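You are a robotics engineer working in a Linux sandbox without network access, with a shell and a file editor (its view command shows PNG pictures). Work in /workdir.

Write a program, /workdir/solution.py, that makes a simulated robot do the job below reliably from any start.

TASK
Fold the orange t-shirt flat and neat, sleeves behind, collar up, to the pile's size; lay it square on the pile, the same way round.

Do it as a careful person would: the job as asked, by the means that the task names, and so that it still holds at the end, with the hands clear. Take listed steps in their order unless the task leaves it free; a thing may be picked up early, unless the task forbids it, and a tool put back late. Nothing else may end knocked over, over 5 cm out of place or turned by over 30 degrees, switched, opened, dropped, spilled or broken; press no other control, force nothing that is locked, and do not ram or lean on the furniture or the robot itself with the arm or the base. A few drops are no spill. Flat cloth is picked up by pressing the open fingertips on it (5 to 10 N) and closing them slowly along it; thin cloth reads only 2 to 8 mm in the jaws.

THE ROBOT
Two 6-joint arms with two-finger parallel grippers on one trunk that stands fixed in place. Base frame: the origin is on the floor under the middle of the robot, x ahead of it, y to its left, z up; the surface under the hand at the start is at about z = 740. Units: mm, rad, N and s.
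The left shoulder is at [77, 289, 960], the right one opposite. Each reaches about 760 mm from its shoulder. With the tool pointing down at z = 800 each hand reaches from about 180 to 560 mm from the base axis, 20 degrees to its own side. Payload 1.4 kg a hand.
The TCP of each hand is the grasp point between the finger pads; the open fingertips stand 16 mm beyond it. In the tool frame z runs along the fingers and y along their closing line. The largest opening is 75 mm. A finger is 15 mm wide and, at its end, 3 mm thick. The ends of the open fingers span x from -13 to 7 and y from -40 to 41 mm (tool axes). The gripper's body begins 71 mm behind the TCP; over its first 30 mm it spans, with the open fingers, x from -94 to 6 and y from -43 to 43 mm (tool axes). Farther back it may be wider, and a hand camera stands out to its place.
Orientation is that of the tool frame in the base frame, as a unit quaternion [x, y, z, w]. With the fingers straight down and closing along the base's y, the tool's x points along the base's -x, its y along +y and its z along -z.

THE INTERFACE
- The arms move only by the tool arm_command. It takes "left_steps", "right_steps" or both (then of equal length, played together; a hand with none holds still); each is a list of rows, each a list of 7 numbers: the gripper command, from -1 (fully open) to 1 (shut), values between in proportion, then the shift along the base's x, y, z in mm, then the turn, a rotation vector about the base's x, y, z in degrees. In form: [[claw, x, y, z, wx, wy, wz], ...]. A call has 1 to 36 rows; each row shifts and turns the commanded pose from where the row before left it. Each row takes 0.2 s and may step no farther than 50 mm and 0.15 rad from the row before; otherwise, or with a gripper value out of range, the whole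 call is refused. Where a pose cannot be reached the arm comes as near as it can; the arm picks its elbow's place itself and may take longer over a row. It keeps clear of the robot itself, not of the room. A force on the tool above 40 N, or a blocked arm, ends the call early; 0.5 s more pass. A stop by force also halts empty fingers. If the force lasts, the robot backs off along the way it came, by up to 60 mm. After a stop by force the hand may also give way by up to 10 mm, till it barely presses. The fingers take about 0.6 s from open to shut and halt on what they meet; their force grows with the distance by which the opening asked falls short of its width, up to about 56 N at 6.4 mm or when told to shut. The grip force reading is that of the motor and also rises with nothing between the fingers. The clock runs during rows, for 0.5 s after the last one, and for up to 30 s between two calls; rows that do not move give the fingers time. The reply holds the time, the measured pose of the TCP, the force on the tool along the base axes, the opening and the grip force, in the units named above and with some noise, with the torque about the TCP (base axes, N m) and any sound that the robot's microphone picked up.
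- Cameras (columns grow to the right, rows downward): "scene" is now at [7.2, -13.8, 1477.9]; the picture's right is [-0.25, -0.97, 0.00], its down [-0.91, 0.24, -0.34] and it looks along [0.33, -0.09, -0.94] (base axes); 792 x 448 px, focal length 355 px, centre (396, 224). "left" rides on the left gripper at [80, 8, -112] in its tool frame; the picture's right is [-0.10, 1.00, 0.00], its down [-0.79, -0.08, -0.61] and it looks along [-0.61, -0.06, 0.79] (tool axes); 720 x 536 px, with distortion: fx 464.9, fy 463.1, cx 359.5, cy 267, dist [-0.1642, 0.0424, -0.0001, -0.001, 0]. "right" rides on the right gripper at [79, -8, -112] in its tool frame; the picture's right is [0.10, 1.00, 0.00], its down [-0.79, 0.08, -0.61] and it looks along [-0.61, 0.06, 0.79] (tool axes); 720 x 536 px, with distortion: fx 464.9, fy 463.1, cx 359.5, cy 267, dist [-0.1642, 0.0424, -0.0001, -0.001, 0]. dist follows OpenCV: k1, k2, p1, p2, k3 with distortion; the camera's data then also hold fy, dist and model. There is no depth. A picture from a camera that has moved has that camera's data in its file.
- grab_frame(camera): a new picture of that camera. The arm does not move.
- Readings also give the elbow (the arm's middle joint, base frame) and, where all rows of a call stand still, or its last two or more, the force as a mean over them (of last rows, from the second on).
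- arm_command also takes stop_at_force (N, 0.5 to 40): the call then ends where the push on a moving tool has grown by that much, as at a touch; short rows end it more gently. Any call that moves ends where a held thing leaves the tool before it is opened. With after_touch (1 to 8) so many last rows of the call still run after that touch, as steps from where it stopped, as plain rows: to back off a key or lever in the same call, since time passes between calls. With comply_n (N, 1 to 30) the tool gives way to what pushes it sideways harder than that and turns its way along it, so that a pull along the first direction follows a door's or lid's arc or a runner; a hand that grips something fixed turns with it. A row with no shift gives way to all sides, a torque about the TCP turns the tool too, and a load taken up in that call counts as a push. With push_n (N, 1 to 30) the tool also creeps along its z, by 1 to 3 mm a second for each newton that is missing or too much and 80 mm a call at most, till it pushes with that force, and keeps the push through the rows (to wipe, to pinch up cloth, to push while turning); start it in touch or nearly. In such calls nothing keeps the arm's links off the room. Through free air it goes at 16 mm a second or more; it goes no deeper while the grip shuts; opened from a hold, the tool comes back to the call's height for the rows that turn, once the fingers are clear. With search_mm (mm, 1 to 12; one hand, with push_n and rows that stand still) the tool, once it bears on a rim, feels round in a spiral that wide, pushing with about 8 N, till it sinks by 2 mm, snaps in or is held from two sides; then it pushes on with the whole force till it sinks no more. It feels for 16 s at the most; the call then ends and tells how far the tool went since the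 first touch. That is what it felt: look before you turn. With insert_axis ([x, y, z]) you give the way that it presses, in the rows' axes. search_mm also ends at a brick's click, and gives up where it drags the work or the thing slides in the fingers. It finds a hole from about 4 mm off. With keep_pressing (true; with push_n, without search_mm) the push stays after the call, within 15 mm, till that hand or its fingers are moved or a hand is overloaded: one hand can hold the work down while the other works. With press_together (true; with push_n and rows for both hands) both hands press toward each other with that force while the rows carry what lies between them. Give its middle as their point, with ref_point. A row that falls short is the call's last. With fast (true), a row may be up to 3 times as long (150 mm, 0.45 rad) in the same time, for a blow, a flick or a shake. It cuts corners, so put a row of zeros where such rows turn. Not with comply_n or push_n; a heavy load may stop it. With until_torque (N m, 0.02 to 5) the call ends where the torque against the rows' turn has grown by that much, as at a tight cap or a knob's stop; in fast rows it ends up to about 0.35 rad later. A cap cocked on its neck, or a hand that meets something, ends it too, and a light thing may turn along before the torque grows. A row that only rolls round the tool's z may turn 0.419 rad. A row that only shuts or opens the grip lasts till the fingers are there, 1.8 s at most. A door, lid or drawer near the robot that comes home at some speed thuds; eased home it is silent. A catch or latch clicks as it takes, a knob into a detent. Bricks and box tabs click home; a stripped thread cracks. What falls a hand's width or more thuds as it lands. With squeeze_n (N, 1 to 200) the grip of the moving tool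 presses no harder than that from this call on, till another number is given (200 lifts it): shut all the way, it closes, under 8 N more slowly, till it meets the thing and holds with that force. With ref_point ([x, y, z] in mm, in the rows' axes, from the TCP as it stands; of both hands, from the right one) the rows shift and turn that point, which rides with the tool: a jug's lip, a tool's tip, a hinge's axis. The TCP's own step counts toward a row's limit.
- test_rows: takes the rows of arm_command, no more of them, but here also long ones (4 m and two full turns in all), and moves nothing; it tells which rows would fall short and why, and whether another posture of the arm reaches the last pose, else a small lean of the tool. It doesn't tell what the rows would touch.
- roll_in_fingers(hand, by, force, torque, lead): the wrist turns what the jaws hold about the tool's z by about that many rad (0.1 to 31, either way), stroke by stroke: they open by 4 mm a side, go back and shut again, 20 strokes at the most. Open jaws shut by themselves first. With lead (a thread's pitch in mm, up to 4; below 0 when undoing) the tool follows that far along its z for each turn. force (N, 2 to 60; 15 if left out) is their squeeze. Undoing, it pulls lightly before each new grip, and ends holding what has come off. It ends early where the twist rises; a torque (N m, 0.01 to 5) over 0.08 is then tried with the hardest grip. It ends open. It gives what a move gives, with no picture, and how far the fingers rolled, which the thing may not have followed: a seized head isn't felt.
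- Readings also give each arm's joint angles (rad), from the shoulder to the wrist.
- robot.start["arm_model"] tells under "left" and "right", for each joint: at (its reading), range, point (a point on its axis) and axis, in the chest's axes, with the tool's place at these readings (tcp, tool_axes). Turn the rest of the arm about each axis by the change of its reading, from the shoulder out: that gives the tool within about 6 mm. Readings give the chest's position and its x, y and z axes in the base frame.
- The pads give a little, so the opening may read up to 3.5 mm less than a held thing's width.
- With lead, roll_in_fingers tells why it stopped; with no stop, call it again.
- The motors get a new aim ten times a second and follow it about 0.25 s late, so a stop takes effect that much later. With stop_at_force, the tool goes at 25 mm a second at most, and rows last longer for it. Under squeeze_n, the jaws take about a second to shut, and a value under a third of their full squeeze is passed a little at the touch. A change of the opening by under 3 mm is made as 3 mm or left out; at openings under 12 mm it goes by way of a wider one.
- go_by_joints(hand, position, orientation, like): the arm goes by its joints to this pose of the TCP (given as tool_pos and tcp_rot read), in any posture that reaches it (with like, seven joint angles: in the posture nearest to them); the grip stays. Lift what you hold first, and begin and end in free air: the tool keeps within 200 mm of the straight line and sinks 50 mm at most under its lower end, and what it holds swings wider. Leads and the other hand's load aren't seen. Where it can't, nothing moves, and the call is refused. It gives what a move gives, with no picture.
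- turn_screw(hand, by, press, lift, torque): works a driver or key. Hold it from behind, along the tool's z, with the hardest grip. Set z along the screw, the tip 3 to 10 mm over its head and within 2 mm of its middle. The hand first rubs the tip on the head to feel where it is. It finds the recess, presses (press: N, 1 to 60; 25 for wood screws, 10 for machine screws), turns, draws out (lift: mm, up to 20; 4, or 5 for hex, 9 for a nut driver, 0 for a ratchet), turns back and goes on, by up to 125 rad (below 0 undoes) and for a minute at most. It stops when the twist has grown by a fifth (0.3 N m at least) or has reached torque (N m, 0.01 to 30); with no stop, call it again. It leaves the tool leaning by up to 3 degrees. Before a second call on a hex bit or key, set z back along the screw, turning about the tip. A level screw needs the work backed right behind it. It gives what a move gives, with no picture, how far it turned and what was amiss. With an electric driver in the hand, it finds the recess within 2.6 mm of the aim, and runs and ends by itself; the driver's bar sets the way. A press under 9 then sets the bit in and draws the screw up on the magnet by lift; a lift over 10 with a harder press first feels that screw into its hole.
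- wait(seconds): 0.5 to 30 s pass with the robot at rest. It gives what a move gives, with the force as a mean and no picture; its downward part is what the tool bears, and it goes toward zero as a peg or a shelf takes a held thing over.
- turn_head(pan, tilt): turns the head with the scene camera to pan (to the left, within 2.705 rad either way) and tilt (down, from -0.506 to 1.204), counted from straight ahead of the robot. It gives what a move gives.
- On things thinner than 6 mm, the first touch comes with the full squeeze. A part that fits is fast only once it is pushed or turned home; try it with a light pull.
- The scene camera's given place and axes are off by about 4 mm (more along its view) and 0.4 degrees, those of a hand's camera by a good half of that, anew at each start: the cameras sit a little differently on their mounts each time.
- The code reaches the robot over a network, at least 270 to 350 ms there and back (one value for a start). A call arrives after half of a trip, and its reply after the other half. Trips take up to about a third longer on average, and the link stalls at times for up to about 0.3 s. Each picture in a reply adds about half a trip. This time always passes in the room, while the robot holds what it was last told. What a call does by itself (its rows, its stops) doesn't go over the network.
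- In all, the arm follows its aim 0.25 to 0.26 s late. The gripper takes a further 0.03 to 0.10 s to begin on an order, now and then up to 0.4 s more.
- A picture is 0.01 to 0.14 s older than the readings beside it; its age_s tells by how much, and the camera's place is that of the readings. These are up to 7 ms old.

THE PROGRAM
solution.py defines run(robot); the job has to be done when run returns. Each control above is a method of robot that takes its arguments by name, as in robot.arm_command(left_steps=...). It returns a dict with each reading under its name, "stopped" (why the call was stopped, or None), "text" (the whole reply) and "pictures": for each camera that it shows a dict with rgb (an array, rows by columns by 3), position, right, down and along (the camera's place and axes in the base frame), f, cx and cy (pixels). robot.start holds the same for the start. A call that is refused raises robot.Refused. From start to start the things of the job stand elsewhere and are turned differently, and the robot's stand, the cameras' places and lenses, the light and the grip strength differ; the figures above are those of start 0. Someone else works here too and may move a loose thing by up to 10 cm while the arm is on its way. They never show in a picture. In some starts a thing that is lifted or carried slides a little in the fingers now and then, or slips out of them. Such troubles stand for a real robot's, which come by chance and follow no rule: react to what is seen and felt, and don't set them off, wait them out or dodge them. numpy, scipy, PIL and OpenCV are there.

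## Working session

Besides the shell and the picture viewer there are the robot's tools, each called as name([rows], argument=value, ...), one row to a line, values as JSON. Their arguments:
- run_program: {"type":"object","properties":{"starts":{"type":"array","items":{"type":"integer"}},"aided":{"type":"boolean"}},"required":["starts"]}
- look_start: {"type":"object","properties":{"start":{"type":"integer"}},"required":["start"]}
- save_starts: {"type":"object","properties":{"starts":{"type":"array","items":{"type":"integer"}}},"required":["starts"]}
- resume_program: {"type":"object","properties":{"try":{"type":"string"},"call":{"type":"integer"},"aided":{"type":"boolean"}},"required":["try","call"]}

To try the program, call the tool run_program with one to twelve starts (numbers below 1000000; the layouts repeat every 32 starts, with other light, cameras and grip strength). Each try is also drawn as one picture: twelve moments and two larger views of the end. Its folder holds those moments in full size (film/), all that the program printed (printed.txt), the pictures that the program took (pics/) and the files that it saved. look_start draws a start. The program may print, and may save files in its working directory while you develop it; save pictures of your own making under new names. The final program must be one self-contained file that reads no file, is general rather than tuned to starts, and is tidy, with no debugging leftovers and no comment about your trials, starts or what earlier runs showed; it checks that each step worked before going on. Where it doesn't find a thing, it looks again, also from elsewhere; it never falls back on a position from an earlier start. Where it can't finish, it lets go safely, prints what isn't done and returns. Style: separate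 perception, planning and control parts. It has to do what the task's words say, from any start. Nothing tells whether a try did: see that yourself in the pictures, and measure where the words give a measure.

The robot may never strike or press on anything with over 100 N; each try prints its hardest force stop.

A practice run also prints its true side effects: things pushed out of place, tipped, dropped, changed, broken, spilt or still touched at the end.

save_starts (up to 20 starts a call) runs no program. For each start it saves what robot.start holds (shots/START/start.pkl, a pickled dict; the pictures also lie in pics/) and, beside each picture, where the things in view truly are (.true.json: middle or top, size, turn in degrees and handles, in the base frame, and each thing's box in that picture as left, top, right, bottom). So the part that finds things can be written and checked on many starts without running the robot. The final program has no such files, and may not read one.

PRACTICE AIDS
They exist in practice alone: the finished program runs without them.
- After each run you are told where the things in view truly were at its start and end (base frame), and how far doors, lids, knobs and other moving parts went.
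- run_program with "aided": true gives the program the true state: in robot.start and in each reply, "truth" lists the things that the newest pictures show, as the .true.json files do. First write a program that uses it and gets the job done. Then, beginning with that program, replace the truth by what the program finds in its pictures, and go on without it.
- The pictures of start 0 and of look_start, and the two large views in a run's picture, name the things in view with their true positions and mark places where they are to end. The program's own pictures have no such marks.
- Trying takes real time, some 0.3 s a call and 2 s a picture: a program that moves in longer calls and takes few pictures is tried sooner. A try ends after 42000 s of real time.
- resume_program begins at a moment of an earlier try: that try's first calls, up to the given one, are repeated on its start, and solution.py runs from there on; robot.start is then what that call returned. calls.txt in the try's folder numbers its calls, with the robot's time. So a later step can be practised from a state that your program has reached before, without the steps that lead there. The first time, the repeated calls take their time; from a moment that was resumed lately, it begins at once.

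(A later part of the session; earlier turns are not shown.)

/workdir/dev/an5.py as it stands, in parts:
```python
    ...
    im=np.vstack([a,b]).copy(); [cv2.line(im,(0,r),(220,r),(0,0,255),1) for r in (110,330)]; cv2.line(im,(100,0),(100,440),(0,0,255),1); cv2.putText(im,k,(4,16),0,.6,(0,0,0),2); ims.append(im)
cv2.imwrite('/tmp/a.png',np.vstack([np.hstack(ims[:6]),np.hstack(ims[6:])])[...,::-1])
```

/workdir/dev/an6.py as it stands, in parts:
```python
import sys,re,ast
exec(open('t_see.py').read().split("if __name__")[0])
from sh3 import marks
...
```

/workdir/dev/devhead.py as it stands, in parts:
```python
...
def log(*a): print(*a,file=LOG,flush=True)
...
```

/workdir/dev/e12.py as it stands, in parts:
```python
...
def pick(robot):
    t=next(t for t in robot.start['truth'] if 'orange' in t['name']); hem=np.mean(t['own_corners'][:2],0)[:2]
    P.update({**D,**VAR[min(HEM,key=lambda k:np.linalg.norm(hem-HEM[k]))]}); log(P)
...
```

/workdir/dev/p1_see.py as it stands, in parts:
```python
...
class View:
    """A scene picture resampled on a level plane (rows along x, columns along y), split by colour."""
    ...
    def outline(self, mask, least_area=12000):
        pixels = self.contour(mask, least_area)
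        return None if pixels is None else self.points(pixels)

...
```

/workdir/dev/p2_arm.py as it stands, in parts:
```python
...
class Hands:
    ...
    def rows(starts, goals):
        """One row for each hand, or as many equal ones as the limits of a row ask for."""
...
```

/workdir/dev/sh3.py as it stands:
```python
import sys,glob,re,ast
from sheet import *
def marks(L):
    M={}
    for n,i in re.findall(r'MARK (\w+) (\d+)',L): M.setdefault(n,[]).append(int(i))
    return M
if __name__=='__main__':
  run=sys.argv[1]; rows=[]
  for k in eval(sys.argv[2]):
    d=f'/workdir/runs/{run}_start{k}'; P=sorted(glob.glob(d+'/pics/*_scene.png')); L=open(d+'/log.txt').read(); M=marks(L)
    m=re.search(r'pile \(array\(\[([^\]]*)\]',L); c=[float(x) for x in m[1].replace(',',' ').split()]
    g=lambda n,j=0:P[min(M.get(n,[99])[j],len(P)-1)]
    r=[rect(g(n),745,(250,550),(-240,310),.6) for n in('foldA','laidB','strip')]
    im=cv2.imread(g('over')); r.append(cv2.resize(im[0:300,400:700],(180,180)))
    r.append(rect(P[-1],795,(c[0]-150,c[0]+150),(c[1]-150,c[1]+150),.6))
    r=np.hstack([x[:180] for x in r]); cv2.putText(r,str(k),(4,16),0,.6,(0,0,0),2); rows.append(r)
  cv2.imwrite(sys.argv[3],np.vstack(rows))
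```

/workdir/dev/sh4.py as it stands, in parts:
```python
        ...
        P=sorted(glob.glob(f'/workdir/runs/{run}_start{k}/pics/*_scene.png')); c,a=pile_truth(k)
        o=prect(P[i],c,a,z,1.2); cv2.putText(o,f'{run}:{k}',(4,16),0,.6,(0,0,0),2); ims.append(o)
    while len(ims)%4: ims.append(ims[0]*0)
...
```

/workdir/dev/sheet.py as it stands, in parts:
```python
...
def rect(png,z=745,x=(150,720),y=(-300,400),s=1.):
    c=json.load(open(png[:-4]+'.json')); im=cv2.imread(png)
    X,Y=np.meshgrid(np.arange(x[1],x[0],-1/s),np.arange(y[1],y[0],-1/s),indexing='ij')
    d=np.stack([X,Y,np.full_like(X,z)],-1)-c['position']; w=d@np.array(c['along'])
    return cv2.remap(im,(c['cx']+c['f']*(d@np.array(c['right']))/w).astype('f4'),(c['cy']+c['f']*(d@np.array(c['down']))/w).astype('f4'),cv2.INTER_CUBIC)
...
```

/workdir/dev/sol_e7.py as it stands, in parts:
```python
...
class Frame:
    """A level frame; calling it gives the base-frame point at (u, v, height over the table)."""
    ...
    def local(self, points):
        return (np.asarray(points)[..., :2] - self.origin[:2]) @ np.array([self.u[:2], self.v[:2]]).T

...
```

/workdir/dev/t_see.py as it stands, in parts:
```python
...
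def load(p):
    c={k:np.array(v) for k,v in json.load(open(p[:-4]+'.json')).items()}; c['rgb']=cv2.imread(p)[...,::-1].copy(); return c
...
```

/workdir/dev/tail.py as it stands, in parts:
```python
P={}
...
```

View /tmp/s2.png

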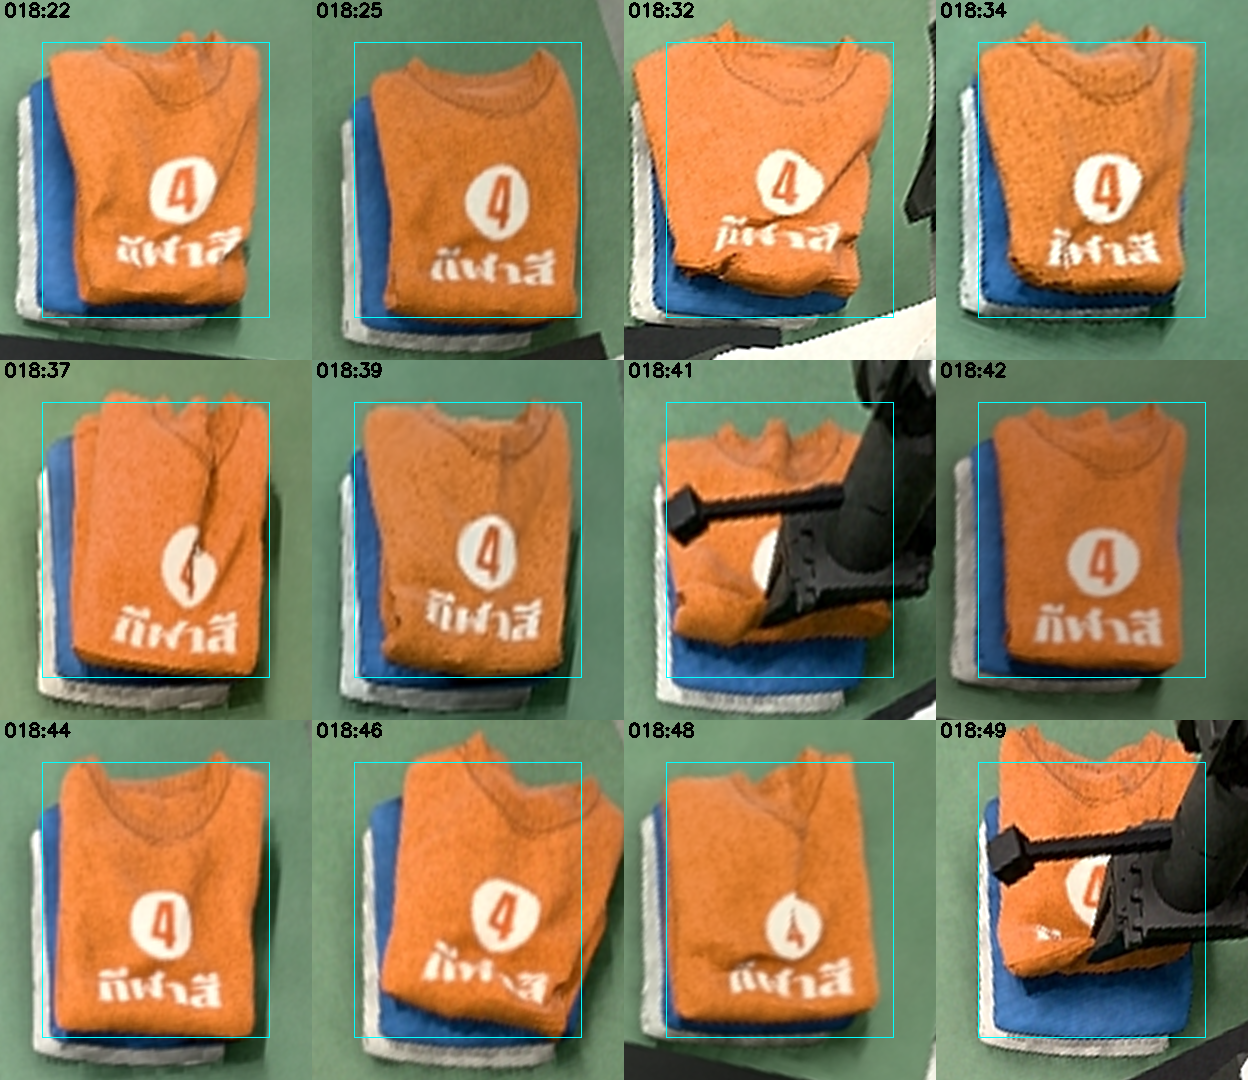

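```bash
cd /workdir/dev; cat > an8.py <<'E'
import sys,re,ast,glob
exec(open('t_see.py').read().split("if __name__")[0])
from sh3 import marks
from sheet import rect
run=sys.argv[1]; rows=[]
for k in eval(sys.argv[2]):
    d=f'/workdir/runs/{run}_start{k}'; L=open(d+'/log.txt').read(); M=marks(L); Pp=sorted(glob.glob(d+'/pics/*_scene.png'))
    out=f'{k:2d}'; ims=[]
    for name in('foldA','strip'):
        i=M[name][-1]; t=ast.literal_eval(re.search(rf'snap scene {i} (.*)',L)[1])[0]; c=np.array(t['own_corners']); 
        v=View(load(Pp[i]),6); o=v.outline(v.orange)
        if name=='foldA':
            m=re.findall(r'\nfoldA \[([^\]]*)\] ([-0-9.]*)',L)[-1]; F=Frame([float(x) for x in m[0].split()],float(m[1]))
        own=F.local(o); e=[[np.median(own[(abs(own[:,0]-u)<12)&(s*own[:,1]>20),1]) for u in(50,210,363)] for s in(1,-1)]
        out+=f" | A{np.array(e[0]).round()} "+(f"B{-np.array(e[1]).round()} " if name=='strip' else '')+f"hem{F.local(c[:2])[:,1].round()} slv{F.local(c[[3,2]])[:,1].round()} n{F.local(np.array(t['neck']))[1]:.0f}"
        ims.append(rect(Pp[i],745,(270,530),(F.origin[1]-30,F.origin[1]+470),.6)[:156,:300])
    print(out.replace('.','')); im=np.hstack(ims); cv2.putText(im,str(k),(4,16),0,.6,(0,0,0),2); rows.append(im)
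while len(rows)%2: rows.append(rows[0]*0)
cv2.imwrite('/tmp/a.png',np.vstack([np.hstack(rows[i:i+2]) for i in range(0,len(rows),2)]))
E
python an8.py 018 "[22,34,42,32,39,25,37,49,46,44,48,41]"
```

```text
22 | A[74 87 90] hem[  13 -155] slv[ -45 -245] n-0 | A[59 60 66] B[69 81 97] hem[-27  27] slv[-80  13] n-5
34 | A[77 85 82] hem[  14 -152] slv[ -46 -241] n9 | A[63 63 68] B[ 71  83 104] hem[-18  29] slv[-79  14] n-6
42 | A[80 85 88] hem[   9 -159] slv[ -58 -249] n-0 | A[60 65 68] B[70 81 98] hem[-38  21] slv[-92  15] n-14
32 | A[56 70 78] hem[ -36 -167] slv[ -65 -254] n-0 | A[44 67 79] B[ 89  77 100] hem[-47 -20] slv[-70  13] n-10
39 | A[57 77 94] hem[ -22 -164] slv[ -37 -250] n-3 | A[42 54 71] B[101  94  97] hem[-36 -25] slv[-78   4] n-13
25 | A[67 83 92] hem[  -5 -173] slv[ -48 -260] n-7 | A[69 67 72] B[95 89 88] hem[ -4 -34] slv[-87  15] n-16
37 | A[76 90 91] hem[   6 -160] slv[ -42 -246] n1 | A[65 67 73] B[90 90 93] hem[-16   5] slv[-16 -18] n-13
49 | A[68 77 86] hem[   7 -160] slv[ -51 -250] n3 | A[69 63 62] B[ 91  95 102] hem[ 5 -9] slv[-91  17] n-9
46 | A[65 79 84] hem[ -10 -166] slv[ -62 -255] n-3 | A[61 60 65] B[100 102 115] hem[ -9 -17] slv[-86  18] n-30
44 | A[66 84 89] hem[   5 -166] slv[ -56 -257] n-3 | A[70 68 63] B[ 94  98 105] hem[  3 -20] slv[-96  18] n-17
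48 | A[75 84 87] hem[   5 -161] slv[ -51 -251] n1 | A[68 71 69] B[ 93  97 104] hem[ -3 -14] slv[ 14 -59] n-30
41 | A[63 75 80] hem[   3 -168] slv[ -66 -253] n-1 | A[81 81 80] B[93 88 98] hem[ 10 -19] slv[-14 -17] n-4
```

View /tmp/a.png

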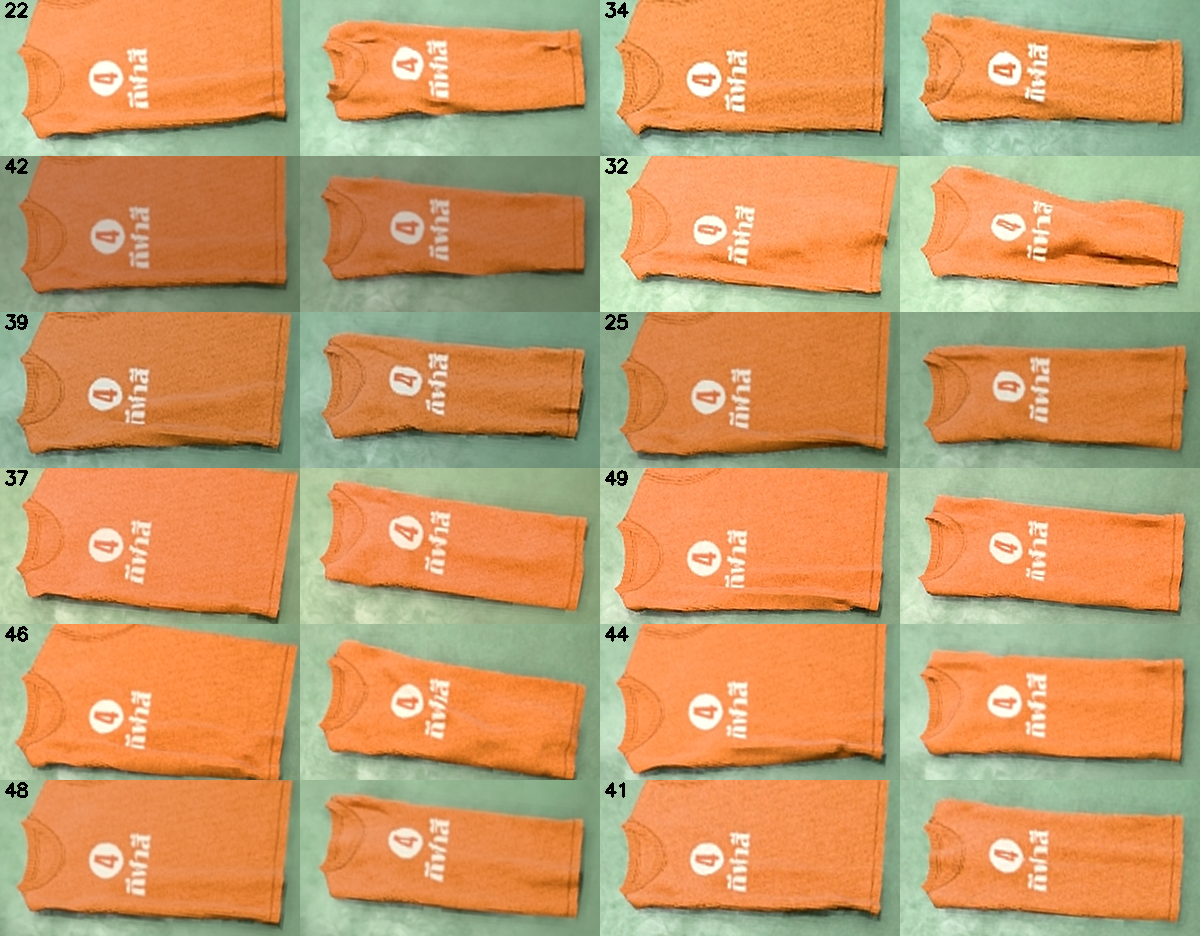

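```bash
cd /workdir/dev; python an8.py 017 "[29,24,6,11,19,13,1,3,4,8]"; python an8.py 016 "[29,13,1,8,11]"; grep -E "fold_side<make|hover<pinch|pinch<fold" ../runs/018_start44/log.txt | sed 's/F\[[^]]*\]//g' | cut -d' ' -f2- | cut -c1-170
```

```text
29 | A[82 89 92] hem[  19 -146] slv[ -50 -234] n4 | A[67 67 65] B[76 80 93] hem[-7 26] slv[-30  26] n-5
24 | A[72 80 85] hem[   1 -173] slv[ -64 -258] n-7 | A[54 54 69] B[ 90  90 111] hem[-36 -24] slv[-101   26] n-18
 6 | A[81 85 88] hem[  17 -177] slv[ -61 -264] n-10 | A[71 72 76] B[ 89  87 100] hem[-11 -23] slv[-88  34] n-14
11 | A[84 87 82] hem[  33 -150] slv[ -31 -239] n9 | A[62 63 60] B[ 74  83 104] hem[-8 25] slv[-41  39] n14
19 | A[77 85 89] hem[  20 -165] slv[ -58 -254] n-2 | A[61 58 57] B[ 91  88 105] hem[-18 -13] slv[-112   20] n-18
13 | A[71 81 94] hem[  10 -165] slv[ -48 -254] n-1 | A[57 67 78] B[104  92  90] hem[-27 -47] slv[-74  14] n18
 1 | A[78 87 90] hem[  22 -157] slv[ -43 -247] n7 | A[78 81 84] B[100 101 106] hem[ 18 -31] slv[-63  47] n-4
 3 | A[86 86 89] hem[  28 -163] slv[ -51 -250] n3 | A[71 71 81] B[ 99  96 104] hem[ 11 -16] slv[-71  40] n-5
 4 | A[82 88 97] hem[  20 -173] slv[ -50 -262] n-8 | A[75 75 78] B[103  99  98] hem[  2 -53] slv[-72  21] n-23
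 8 | A[77 85 86] hem[  35 -167] slv[ -52 -256] n-3 | A[67 73 78] B[101 103 112] hem[  3 -38] slv[-67  28] n-10
29 | A[91 94 92] hem[  44 -149] slv[ -43 -239] n5 | A[71 76 76] B[83 86 96] hem[ 7 11] slv[-71  38] n9
13 | A[ 87  94 100] hem[  25 -156] slv[ -37 -251] n-2 | A[55 73 90] B[87 84 87] hem[-33 -17] slv[-62  34] n-4
 1 | A[71 81 90] hem[  13 -157] slv[ -46 -246] n6 | A[69 65 80] B[104 101 110] hem[ -3 -31] slv[-68  48] n-4
 8 | A[81 84 88] hem[  28 -167] slv[ -52 -256] n-2 | A[75 76 80] B[105 102 110] hem[ 12 -50] slv[-64  36] n-12
11 | A[80 79 81] hem[  29 -155] slv[ -37 -238] n9 | A[62 63 67] B[104  99 111] hem[ -8 -32] slv[-64  35] n9
t=29.7] hover<pinch(3)  | l [318. 216. 764.] e[ 4. -4.  4.] r[-1. -0.  0.]  w44.9 g0.0 | r [322. -74. 762.] e[-2.  1.  2.] r[ 0. -0. -0.]  w44.9 g0.1
t=33.2] pinch<fold_side(13)  | l [327. 224. 739.] e[-4.  2. 12.] r[1. 1. 0.]  w3.1 g55.8 | r [339. -74. 742.] e[-5.  2. 19.] r[-0.  0. -0.]  w3.1 g47.8
t=37.8] fold_side<make_strip(19)  | l [305. 220. 749.] e[ 3. -0. -1.] r[-0. -0. -0.]  w3.1 g55.7 | r [315. -74. 748.] e[ 3.  0. -2.] r[ 0. -0.  0.]  w3.1 g48.0
t=50.1] hover<pinch(3)  | l [467. 218. 765.] e[ 3. -0.  5.] r[-0. -0. -0.]  w45.2 g0.0 | r [457. -80. 763.] e[2. 1. 3.] r[ 0. -0.  0.]  w45.2 g0.1
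t=53.6] pinch<fold_side(13)  | l [465. 218. 739.] e[22.  0. 21.] r[ 1. -4. -0.]  w3.9 g56.5 | r [462. -77. 742.] e[28.  4. 27.] r[ 1. -6.  0.]  w3.1 g55.8
t=57.8] fold_side<make_strip(17)  | l [458. 217. 752.] e[-0. -1.  2.] r[-0. -0.  0.]  w3.9 g56.0 | r [449. -80. 753.] e[0. 1. 3.] r[ 0. -1. -0.]  w3.1 g56.4
t=72.5] hover<pinch(2)  | l [282. 491. 898.] e[ 2.  1. -2.] r[ 0. -0.  0.]  w30.0 g0.0 | r [389.  78. 767.] e[-1.  1.  5.] r[ 0. -1. -0.]  w72.2 g0.0
```

```bash
cd /workdir/dev; python - <<'E'
from sh3 import *
ims=[]
for run,k in [('018',37),('018',48),('018',41),('017',13),('018',44),('018',42),('018',25),('017',6)]:
    d=f'/workdir/runs/{run}_start{k}'; P=sorted(glob.glob(d+'/pics/*_scene.png')); M=marks(open(d+'/log.txt').read())
    im=cv2.imread(P[M['over'][0]]); b,g,r=cv2.split(im.astype('f4')); m=(r>1.3*g)&(r>1.8*b)&(r>50)
    n,lab,st,c=cv2.connectedComponentsWithStats(m.astype('u1')); i=1+st[1:,4].argmax(); x,y=c[i].astype(int)
    im=cv2.copyMakeBorder(im,80,80,80,80,0)[y+10:y+150,x+20:x+140]; im=cv2.resize(im,None,fx=2.6,fy=2.6,interpolation=cv2.INTER_CUBIC)
    im=(255*(im/255.)**.75).astype('u1'); cv2.putText(im,f'{run}:{k}',(4,16),0,.6,(255,0,0),2); ims.append(im)
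cv2.imwrite('/tmp/a.png',np.vstack([np.hstack(ims[:4]),np.hstack(ims[4:])]))
E
```

```text
(no output)
```

View /tmp/a.png

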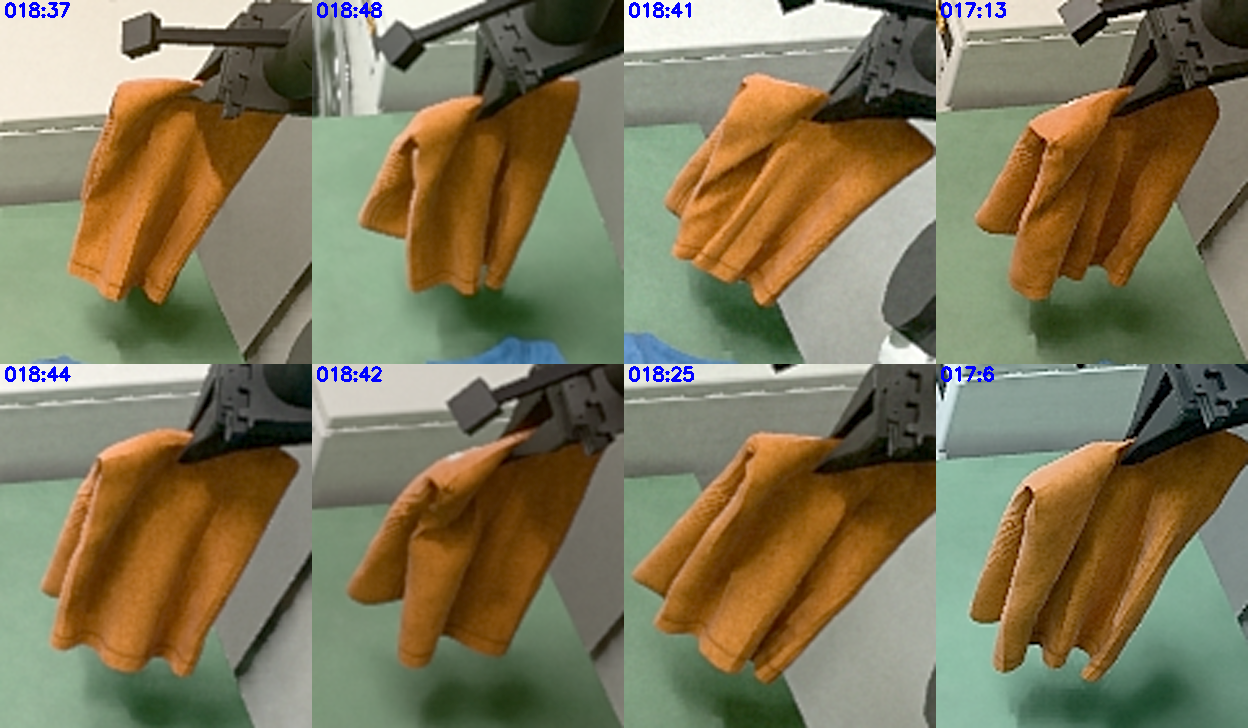

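```bash
cd /workdir/dev; ls; cat p0_head.py p1_see.py
```

```text
an1.py
an2.py
an3.py
an4.py
an5.py
an6.py
an7.py
an8.py
core.py
devhead.py
devlib.py
devlib2.py
dry.py
e1.py
e10.py
e11.py
e12.py
e13.py
e2.py
e3.py
e4.py
e5.py
e6.py
e7.py
e8.py
e9.py
fake.py
fake2.py
kin.py
lib0.py
lib1.py
log.txt
p0_head.py
p1_see.py
p2_arm.py
p2_arm_e12.py
p3_job.py
p3_job_e12.py
rep.sh
sh2.py
sh3.py
sh4.py
sheet.py
sol_e7.py
t_see.py
tail.py
vis.py
"""Fold a T-shirt (sides and sleeves behind, then in half) and lay it on the pile.

Units are mm and degrees. A Frame on a garment has u from its lower edge toward the collar
and v to the left of that.
"""
import math
import re
from collections import namedtuple

import cv2
import numpy as np
from scipy.optimize import minimize
from scipy.spatial import cKDTree
from scipy.spatial.transform import Rotation

TABLE_Z = 740.0
PILE_HEIGHT = 42.0
HANDS = ("left", "right")
FULL_OPENING = 75.0
TIP = np.array([-3.0, 0.0, 16.0])      # middle of the fingertips, in tool axes
UP = np.array([0.0, 0.0, 1.0])


class Unfinished(Exception):
    """The job cannot be carried on; the message says what is not done."""


# ---------------------------------------------------------------- geometry

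def turn(axis, degrees):
    axis = np.asarray(axis, float)
    return cv2.Rodrigues(axis * math.radians(degrees) / np.linalg.norm(axis))[0]


def rotvec(matrix):
    return Rotation.from_matrix(matrix).as_rotvec()


def pointing_down(yaw):
    """Fingers straight down, closing along the v of a frame that is turned by yaw."""
    return turn(UP, yaw) @ np.diag([-1.0, 1.0, -1.0])


def wrapped(degrees):
    return (degrees + 180.0) % 360.0 - 180.0


class Frame:
    """A level frame; calling it gives the base-frame point at (u, v, height over the table)."""

    def __init__(self, origin, angle):
        self.origin = np.array([origin[0], origin[1], TABLE_Z])
        self.angle = wrapped(angle)
        self.u, self.v, _ = turn(UP, angle).T

    def __call__(self, u, v, height=0.0):
        return self.origin + u * self.u + v * self.v + height * UP

    def moved(self, u, v, angle=0.0):
        return Frame(self(u, v), self.angle + angle)

    def local(self, points):
        return (np.asarray(points)[..., :2] - self.origin[:2]) @ np.array([self.u[:2], self.v[:2]]).T

    def placed(self, points):
        return points @ np.array([self.u[:2], self.v[:2]]) + self.origin[:2]

    def toward(self, other, part, pivot):
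        """The frame on its way to the other one, its point (pivot, 0) going in a straight line."""
        middle = (1 - part) * self(pivot, 0) + part * other(pivot, 0)
        return Frame(middle, self.angle + part * wrapped(other.angle - self.angle)).moved(-pivot, 0)


# ---------------------------------------------------------------- perception

VIEW_X, VIEW_Y, VIEW_STEP = (140.0, 900.0), (-720.0, 640.0), 2.0
CLEAR_ROWS = 180        # rows of a hand camera's picture that the fingers never cover

Shirt = namedtuple("Shirt", "frame length width outline")      # outline in the frame's own axes
Oblong = namedtuple("Oblong", "frame length width taper bulge")


def square(size):
    return np.ones((size, size), np.uint8)


def colours(image):
    """Masks of the orange shirt, the blue shirt on the pile and the green table."""
    r, g, b = cv2.split(image)
    return ((r > 1.15 * g) & (r > 1.4 * b) & (r > 50),
            (b > 1.2 * g) & (b > 1.6 * r) & (b > 60),
            (g > 1.08 * r) & (g > 1.04 * b) & (g > 35))


class View:
    """A scene picture resampled on a level plane (rows along x, columns along y), split by colour."""

    def __init__(self, picture, height):
        x = np.arange(*VIEW_X, VIEW_STEP, dtype=np.float32)[:, None]
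        y = np.arange(*VIEW_Y, VIEW_STEP, dtype=np.float32)[None, :]
        eye = np.asarray(picture["position"], float)

        def along(name):
            axis = picture[name]
            return (x - eye[0]) * axis[0] + (y - eye[1]) * axis[1] + (TABLE_Z + height - eye[2]) * axis[2]

        depth = along("along")
        column = (picture["cx"] + picture["f"] * along("right") / depth).astype(np.float32)
        row = (picture["cy"] + picture["f"] * along("down") / depth).astype(np.float32)
        image = cv2.remap(np.ascontiguousarray(picture["rgb"]), column, row, cv2.INTER_LINEAR)
        self.image = cv2.blur(image.astype(np.float32), (2, 2))
        self.orange, self.blue, self.table = colours(self.image)

    @staticmethod
    def contour(mask, least_area):
        """Row and column of the pixels round the largest patch of the mask, or None."""
        mask = cv2.morphologyEx(mask.astype(np.uint8), cv2.MORPH_OPEN, square(3))
        contours = cv2.findContours(mask, cv2.RETR_EXTERNAL, cv2.CHAIN_APPROX_NONE)[0]
        largest = max(contours, key=cv2.contourArea, default=None)
        if largest is None or cv2.contourArea(largest) * VIEW_STEP ** 2 < least_area:
            return None
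        return largest[:, 0, ::-1]

    @staticmethod
    def points(pixels):
        return (pixels - 0.5) * VIEW_STEP + [VIEW_X[0], VIEW_Y[0]]

    def outline(self, mask, least_area=12000):
        pixels = self.contour(mask, least_area)
        return None if pixels is None else self.points(pixels)

    def free_outline(self):
        """The part of the shirt's outline that borders on the table, not on something in front of it."""
        pixels = self.contour(self.orange, 6000)
        if pixels is None:
            return None
        other = cv2.morphologyEx((~self.orange & ~self.table).astype(np.uint8), cv2.MORPH_OPEN, square(5))
        free = pixels[cv2.dilate(other, square(9))[pixels[:, 0], pixels[:, 1]] == 0]
        return self.points(free) if len(free) > 40 else None

    def near_edge(self):
        """The x at which the table top comes into sight in front of the robot."""
        ahead = slice(int((-150 - VIEW_Y[0]) / VIEW_STEP), int((300 - VIEW_Y[0]) / VIEW_STEP))
        covered = (self.table | self.orange)[:, ahead].mean(axis=1) > 0.9
        return VIEW_X[0] + VIEW_STEP * np.argmax(covered)


def fit_line(points):
    """Slope and offset of the second coordinate over the first, leaving out stray points."""
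    kept = points
    for _ in range(3):
        line = np.polyfit(kept[:, 0], kept[:, 1], 1)
        miss = np.abs(np.polyval(line, points[:, 0]) - points[:, 1])
        kept = points[miss <= max(2.0, 2.0 * np.median(miss))]
    return line


def through_collar(frame, outline, width, sides):
    """The frame set from the hem's middle (as the unfolded sides show it) through the middle of the collar."""
    own = frame.local(outline)
    u, v = own.T
    edges = [side * v[(u > 25) & (u < 110) & (np.abs(side * v - width / 2) < 25)] for side in sides]
    shifts = [side * (np.median(edge) - width / 2) for side, edge in zip(sides, edges) if len(edge) > 15]
    hem = np.array([65.0, np.mean(shifts) if shifts else 0.0])
    points = [own[(np.abs(side * v - 60) < 25) & (u > 0.8 * u.max())] for side in (1, -1)]
    if min(map(len, points)) < 10:
        return frame
    neck = np.mean([point[point[:, 0] > point[:, 0].max() - 5].mean(axis=0) for point in points], axis=0)
    slope = (neck[1] - hem[1]) / (neck[0] - hem[0])
    return frame.moved(0, hem[1] - slope * hem[0], math.degrees(math.atan(slope)))


def mirror_axes(outline):
    """Frames along the likeliest mirror axes of an outline, the best first."""
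    tree, middle = cKDTree(outline), (outline.max(axis=0) + outline.min(axis=0)) / 2

    def frame_at(axis):
        return Frame(middle, axis[0]).moved(0, axis[1])

    def asymmetry(axis, cap=40):
        frame = frame_at(axis)
        return np.minimum(tree.query(frame.placed(frame.local(outline[::8]) * [1, -1]))[0], cap).mean()

    guesses = [min(((angle, shift) for angle in range(first, first + 45, 5) for shift in (-30, -10, 10, 30)),
                   key=asymmetry) for first in range(-25, 155, 45)]
    for axis in sorted(guesses, key=asymmetry):
        for cap in (30, 8):
            options = {"initial_simplex": np.array(axis) + [[0, 0], [cap / 8, 0], [0, cap / 2]], "xatol": 0.1}
            axis = minimize(asymmetry, axis, (cap,), "Nelder-Mead", options=options).x
        if asymmetry(axis, 8) < 6.0:
            yield frame_at(axis)


def find_shirt(view):
    """The spread-out shirt: a mirror-like outline with sleeves wider than its body. None if there is none."""
    outline = view.free_outline()
    for frame in () if outline is None else mirror_axes(outline):
        u, v = frame.local(outline).T
        if u[np.argmax(np.abs(v))] < (u.min() + u.max()) / 2:
            frame, u, v = frame.moved(0, 0, 180), -u, -v
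        length = u.max() - u.min()
        body = np.abs(v[(u > u.min() + 0.1 * length) & (u < u.min() + 0.5 * length)])
        if len(body) < 40 or np.abs(v).max() < 1.3 * np.median(body) or length < 2.2 * np.median(body):
            continue
        width = 2 * np.median(body)
        hem = u[(u < u.min() + 25) & (np.abs(v) < 0.4 * width)]
        frame = through_collar(frame.moved(np.median(hem) if len(hem) > 20 else u.min(), 0), outline, width, (1, -1))
        own = frame.local(outline)
        return Shirt(frame, own[:, 0].max(), width, own)
    return None


def follow(shape, frame, outline):
    """The frame shifted and turned till the shape (in its axes) lies on the outline, and the share that does."""
    tree = cKDTree(outline)
    shape = shape[::4]
    for reach in (80, 50, 30, 30, 20, 20, 12, 12, 8, 8, 8):
        distance, index = tree.query(frame.placed(shape))
        near = distance < reach
        if near.sum() < 10:
            return frame, 0.0
        own, seen = shape[near], outline[index[near]]
        a, b = own - own.mean(axis=0), seen - seen.mean(axis=0)
        angle = math.degrees(math.atan2(np.sum(a[:, 0] * b[:, 1] - a[:, 1] * b[:, 0]), np.sum(a * b)))
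        frame = Frame(seen.mean(axis=0), angle).moved(*-own.mean(axis=0))
    return frame, np.mean(tree.query(frame.placed(shape))[0] < 10)


def find_oblong(outline, angle):
    """A folded garment whose collar points roughly along angle; the frame is in the middle of its lower edge."""
    if outline is None:
        return None
    middle, _, tilt = cv2.minAreaRect(outline.astype(np.float32))
    frame = Frame(middle, (tilt - angle + 45) % 90 - 45 + angle)
    own = frame.local(outline)
    half = own.max(axis=0)
    sides = [own[(np.abs(own[:, 0] + 0.08 * half[0]) < 0.72 * half[0]) & (side * own[:, 1] > 0)] for side in (1, -1)]
    if min(len(side) for side in sides) < 20:
        return None
    left, right = (fit_line(side) for side in sides)
    frame = frame.moved(0, (left[1] + right[1]) / 2, math.degrees(math.atan((left[0] + right[0]) / 2)))
    u, v = frame.local(outline).T
    width = left[1] - right[1]
    lower = u[(u < 0) & (np.abs(v) < 0.4 * width)]
    if len(lower) < 10:
        return None
    start = np.percentile(lower, 35)
    bulge = max(np.abs(v).max() - width / 2, start - u.min())
    return Oblong(frame.moved(start, 0), u.max() - start, width, math.degrees(left[0] - right[0]), bulge)


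def side_lines(frame, outline, start, end):
    """Lines (v over u) along the left and the right side of a folded garment; None if one is hidden."""
    own = frame.local(outline)
    own = own[(own[:, 0] > start) & (own[:, 0] < end)]
    middle = (own[:, 1].max() + own[:, 1].min()) / 2
    sides = [own[side * (own[:, 1] - middle) > 45] for side in (1, -1)]
    return [fit_line(side) for side in sides] if min(map(len, sides)) > 15 else None


def close_outline(picture, height):
    """The cloth's edge that a hand camera sees ahead of its fingers, as points on a level plane."""
    r, g, b = cv2.split(cv2.blur(picture["rgb"][:CLEAR_ROWS].astype(np.float32), (3, 3)))
    pixels = View.contour((r > 1.15 * g) & (r > 1.4 * b) & (r > 30), 8000)
    if pixels is None:
        return None
    printed = cv2.dilate(((r > 0.95 * g) & (b > 0.7 * r) & (r > 215)).astype(np.uint8), square(11))
    inside = (pixels > 2).all(axis=1) & (pixels < np.array(r.shape) - 3).all(axis=1)
    pixels = pixels[inside & (printed[pixels[:, 0], pixels[:, 1]] == 0)]
    if len(pixels) < 120:
        return None
    pixels = pixels[::len(pixels) // 60, ::-1].astype(float)
    lens = np.array([[picture["f"], 0, picture["cx"]], [0, picture.get("fy", picture["f"]), picture["cy"]], [0, 0, 1]])
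    flat = cv2.undistortPoints(pixels[:, None], lens, np.asarray(picture.get("dist", np.zeros(5)), float))[:, 0]
    rays = flat @ np.array([picture["right"], picture["down"]]) + picture["along"]
    eye = np.asarray(picture["position"], float)
    return (eye + rays * (TABLE_Z + height - eye[2]) / rays[:, 2:])[:, :2]


def hand_bias(picture, height, tip, outline, expected):
    """What to add to a place in the scene view for this hand to meet it, from an edge that both cameras see."""
    points = close_outline(picture, height)
    if points is None:
        return None
    weights = 1 / (1 + np.sum((points - picture["position"][:2]) ** 2, axis=1) / 50 ** 2)
    weights /= weights.sum()
    tree = cKDTree(outline)

    def misses(guess):
        return tree.query((points - tip[:2]) @ turn(UP, guess[2])[:2, :2].T + tip[:2] - guess[:2])[0]

    def cost(guess, cap):
        doubt = np.sum((guess[:2] - expected) ** 2) / 25 ** 2 + (guess[2] / 8) ** 2
        return weights @ np.minimum(misses(guess), cap) ** 2 + doubt

    steps = range(-30, 31, 5)
    best = min((np.append(expected + [x, y], 0.0) for x in steps for y in steps), key=lambda guess: cost(guess, 10))
    simplex = best + np.vstack([np.zeros(3), 3 * np.eye(3)])
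    best = minimize(cost, best, (5,), "Nelder-Mead", options={"initial_simplex": simplex, "xatol": 0.2}).x
    log('bias', best, round(weights @ (misses(best) < 4), 2))  #DEV
    return best[:2] if weights @ (misses(best) < 4) > 0.7 else None


class Eyes:
    def __init__(self, robot):
        self.robot = robot
        self.face()

    def face(self, pan=-0.1, tilt=1.1):
        self.robot.turn_head(pan=pan, tilt=tilt)

    def picture(self, camera="scene"):
        return self.robot.grab_frame(camera=camera)["pictures"][camera]

    def look(self, height):
        return View(self.picture(), height)
```

```bash
cd /workdir/dev; cat p2_arm.py
```

```text
# ---------------------------------------------------------------- control

Key = namedtuple("Key", "tip tool opening step", defaults=(None, None, 45.0))     # None: as before


class Arm:
    """Closed-form reach test of one arm, with its dimensions taken from the arm model."""

    def __init__(self, model, chest):
        point = np.array(model["point"]) + chest
        axis = np.array(model["axis"])
        tool = np.array(model["tool_axes"]).T
        self.base = point[0, :2]
        self.shoulder = np.array([np.linalg.norm(point[1, :2] - self.base), point[1, 2]])
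        self.upper = np.linalg.norm(point[3] - point[1])
        self.fore = np.linalg.norm(point[4] - point[3])
        wrist = point[6] + axis[6] * np.dot(point[5] - point[6], axis[6])
        self.link = np.linalg.norm(wrist - point[4])
        self.wrist = tool.T @ (wrist - np.array(model["tcp"]) - chest)
        bend = math.acos(np.dot(point[3] - point[1], point[4] - point[3]) / self.upper / self.fore)
        self.elbow_offset = model["at"][3] - bend
        self.pitch_limit = model["range"][4][1] - 0.08
        self.roll_limit = model["range"][6][1] - 0.04

    def heading(self, point):
        return math.degrees(math.atan2(point[1] - self.base[1], point[0] - self.base[0]))

    def joints(self, tip, tool):
        """Shoulder, elbow, wrist pitch and roll for a fingertip pose; None beyond the arm's length."""
        wrist = tip + tool @ (self.wrist - TIP)
        dx, dy = wrist[:2] - self.base
        radius = math.hypot(dx, dy)
        out, side = np.array([dx, dy, 0.0]) / radius, np.array([-dy, dx, 0.0]) / radius
        pitch = math.atan2(tool[:, 2] @ out, tool[2, 2]) % (2 * math.pi)
        r = radius - self.link * math.sin(pitch) - self.shoulder[0]
        z = wrist[2] - self.link * math.cos(pitch) - self.shoulder[1]
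        cos_bend = (r * r + z * z - self.upper ** 2 - self.fore ** 2) / (2 * self.upper * self.fore)
        if not -0.96 < cos_bend < 0.88:
            return None
        bend = math.acos(cos_bend)
        shoulder = math.atan2(r, z) - math.atan2(self.fore * math.sin(bend), self.upper + self.fore * cos_bend)
        elbow = bend + self.elbow_offset
        return shoulder, elbow, pitch - shoulder - elbow, math.atan2(tool[:, 0] @ side, tool[:, 1] @ side)

    def reaches(self, tip, tool):
        q = self.joints(tip, tool)
        return q is not None and abs(q[2]) < self.pitch_limit

    def leaned(self, tip, tool, axis=None):
        """The tool orientation nearest to the given one, leaning outward, that reaches the tip."""
        side = np.array([tip[1] - self.base[1], self.base[0] - tip[0], 0.0])
        axis = side if axis is None else axis * np.sign(axis @ side)
        for lean in range(0, 70):
            candidate = turn(axis, lean) @ tool if lean else tool
            if self.reaches(tip, candidate):
                return candidate
        return None

    def sink(self, tip, force):
        """How far the aim must lie under a surface for this soft arm to press on it with that force."""
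        radius = np.linalg.norm(tip[:2] - self.base)
        return float(np.clip(force / 0.7 * (radius / 290.0) ** 1.4, 7.0, 32.0))


class Hands:
    """Moves the fingertips of one or both hands through key poses."""

    def __init__(self, robot):
        self.robot = robot
        self.reading = robot.start
        chest = np.array(self.reading["chest position"])
        self.arms = {hand: Arm(self.reading["arm_model"][hand], chest) for hand in HANDS}
        self.aim = {hand: Key(*self.pose(hand), min(self.width(hand), FULL_OPENING)) for hand in HANDS}
        self.unsure = set()     # hands whose aim was taken from a reading under load

    def pose(self, hand):
        tool = Rotation.from_quat(self.reading[hand + "_tcp_rot"]).as_matrix()
        return np.array(self.reading[hand + "_tool_pos"], float) + tool @ TIP, tool

    def adopt(self, hand):
        self.aim[hand] = Key(*self.pose(hand), self.aim[hand].opening)

    def width(self, hand):
        return float(self.reading[hand + "_width"])

    def holds(self, hand):
        return self.width(hand) >= 1.3

    def reachable(self, hand, key):
        tool = self.arms[hand].leaned(key.tip, key.tool)
        if tool is None: log('!!! no reach', hand, key.tip)  #DEV
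        return key if tool is None else key._replace(tool=tool)

    def between(self, starts, goals):
        """The poses of the rows from starts to goals, each within the limits of one row."""
        turns = {hand: rotvec(goal.tool @ starts[hand].tool.T) for hand, goal in goals.items()}
        count = max(max(math.ceil(np.linalg.norm(goal.tip - starts[hand].tip) / goal.step - 1e-6),
                        math.ceil(np.linalg.norm(turns[hand]) / 0.135), 1) for hand, goal in goals.items())
        return [{hand: self.reachable(hand, Key(
            (1 - part) * starts[hand].tip + part * goal.tip,
            cv2.Rodrigues(part * turns[hand])[0] @ starts[hand].tool,
            (1 - part) * starts[hand].opening + part * goal.opening)) for hand, goal in goals.items()}
            for part in np.arange(1, count + 1) / count]

    @staticmethod
    def rows(starts, goals):
        """One row for each hand, or as many equal ones as the limits of a row ask for."""
        steps = {hand: (goal.tip - goal.tool @ TIP - starts[hand].tip + starts[hand].tool @ TIP,
                        rotvec(goal.tool @ starts[hand].tool.T)) for hand, goal in goals.items()}
        count = max(max(math.ceil(np.linalg.norm(shift) / 49.5), math.ceil(np.linalg.norm(spin) / 0.148), 1)
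                    for shift, spin in steps.values())
        return [{hand: [float(np.clip(1 - 2 * goals[hand].opening / FULL_OPENING, -1, 1)),
                        *map(float, shift / count), *map(float, np.degrees(spin / count))]
                 for hand, (shift, spin) in steps.items()}] * count

    def move(self, keys):
        """Plays the keys (a list for each hand). False if a stop or a row that fell short cut the move off."""
        poses, last = [], self.aim
        for step in zip(*keys.values()):
            goals = {hand: self.reachable(hand, Key(
                np.asarray(key.tip, float), last[hand].tool if key.tool is None else key.tool,
                last[hand].opening if key.opening is None else key.opening, key.step))
                for hand, key in zip(keys, step)}
            poses += self.between(last, goals)
            last = goals
        while poses:
            rows = []
            while poses and len(rows) + len(more := self.rows(self.aim, poses[0])) <= 36:
                rows += more
                self.aim.update(poses.pop(0))
            self.reading = self.robot.arm_command(
                **{hand + "_steps": [row[hand] for row in rows] for hand in keys})
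            report(self, len(rows))  #DEV
            if self.reading["stopped"] or "out of reach" in self.reading["text"]:
                for hand in keys:
                    self.adopt(hand)
                self.unsure.update(keys)
                return False
        return True

    def go(self, keys):
        """Like move, but after a cut it carries on to the keys that are left."""
        while not self.move(keys):
            hand, own = next(iter(keys.items()))
            nearest = int(np.argmin([np.linalg.norm(key.tip - self.aim[hand].tip) for key in own]))
            if nearest == len(own) - 1:
                return False
            keys = {hand: own[nearest + 1:] for hand, own in keys.items()}
        return True

    def hover(self, spots, way=85.0, height=20.0):
        """Brings the fingertips from above to just over the spots (a Key for each hand)."""
        return self.move({hand: [spot._replace(tip=spot.tip + way * UP, step=50.0),
                                 spot._replace(tip=spot.tip + height * UP, step=35.0)]
                          for hand, spot in spots.items()})

    def stroke(self, hand, spot, shift, force, tilt):
        """Keys that press the open fingertips on the spot and shut them slowly, the hand moving by shift meanwhile.

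        The aim is tipped against the way the soft arm gives. It bobs a little, since a row that stands still
        would wait for the fingers.
        """
        arm = self.arms[hand]
        sink, outward = arm.sink(spot.tip, force), Frame(arm.base, arm.heading(spot.tip))
        tool = turn(outward.v, tilt + 0.095 * sink - 0.08 * shift @ outward.u) @ spot.tool
        low = spot.tip + (self.aim[hand].tip - self.pose(hand)[0]) * [0.6, 0.6, 0.0] - sink * UP
        openings = [spot.opening, *np.arange(spot.opening - 7, 9, -7), 0.0, 0.0, 0.0]
        return [Key(low, tool, spot.opening, 11.0)] + [
            Key(low + shift * (1 - opening / spot.opening) - 1.2 * (-1) ** i * UP, tool, opening)
            for i, opening in enumerate(openings)]

    def pinch(self, spots, shifts, force):
        """Pinches up the cloth. A hand that comes up empty strokes it smooth and tries again at another tilt."""
        for tilt, more in ((0.0, 0.0), (5.0, 2.0), (-6.0, 2.0), (10.0, 4.0)):
            if not self.hover(spots, way=45.0):
                continue
            strokes = {hand: self.stroke(hand, spot, shifts[hand], force + more, tilt) for hand, spot in spots.items()}
            self.move(strokes)
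            spots = {hand: spot for hand, spot in spots.items() if not self.holds(hand)}
            if not spots:
                return True
            log('EMPTY', list(spots))  #DEV
            self.move({hand: strokes[hand][:0:-1] + [spot._replace(tip=spot.tip + 20 * UP, step=15.0)]
                       for hand, spot in spots.items()})
        return False

    def release(self, hands, opening=30.0, away=None):
        """Opens the fingers where they are, then lifts them off the cloth."""
        keys = {}
        for hand in hands:
            tip = self.aim[hand].tip
            tip = np.array([tip[0], tip[1], max(tip[2], self.pose(hand)[0][2] - 6)])
            back = np.zeros(3) if away is None else away[hand]
            keys[hand] = [Key(tip + 1.2 * i * UP, None, opening) for i in (1, 2, 3)]
            keys[hand] += [Key(tip + 35 * UP + 0.4 * back, step=17.0), Key(tip + 100 * UP + back)]
        self.go(keys)

    def park(self, hands=HANDS):
        """Takes the hands out of the camera's view of the table."""
        places = {"left": Key(np.array([280.0, 490.0, 900.0]), pointing_down(-45), None, 50.0),
                  "right": Key(np.array([215.0, -490.0, 950.0]), pointing_down(20), None, 50.0)}
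        ways = {"left": np.array([380.0, 340.0, 890.0]), "right": np.array([320.0, -330.0, 930.0])}
        self.go({hand: [Key(ways[hand], pointing_down(self.clear_yaw(hand)), None, 50.0), places[hand]]
                 for hand in hands})
        for hand in self.unsure.intersection(hands):
            self.adopt(hand)
        self.unsure.difference_update(hands)

    def clear_yaw(self, hand):
        across = self.aim[hand].tool[:, 1]
        return float(np.clip(math.degrees(math.atan2(-across[0], across[1])), -70, 70))
```

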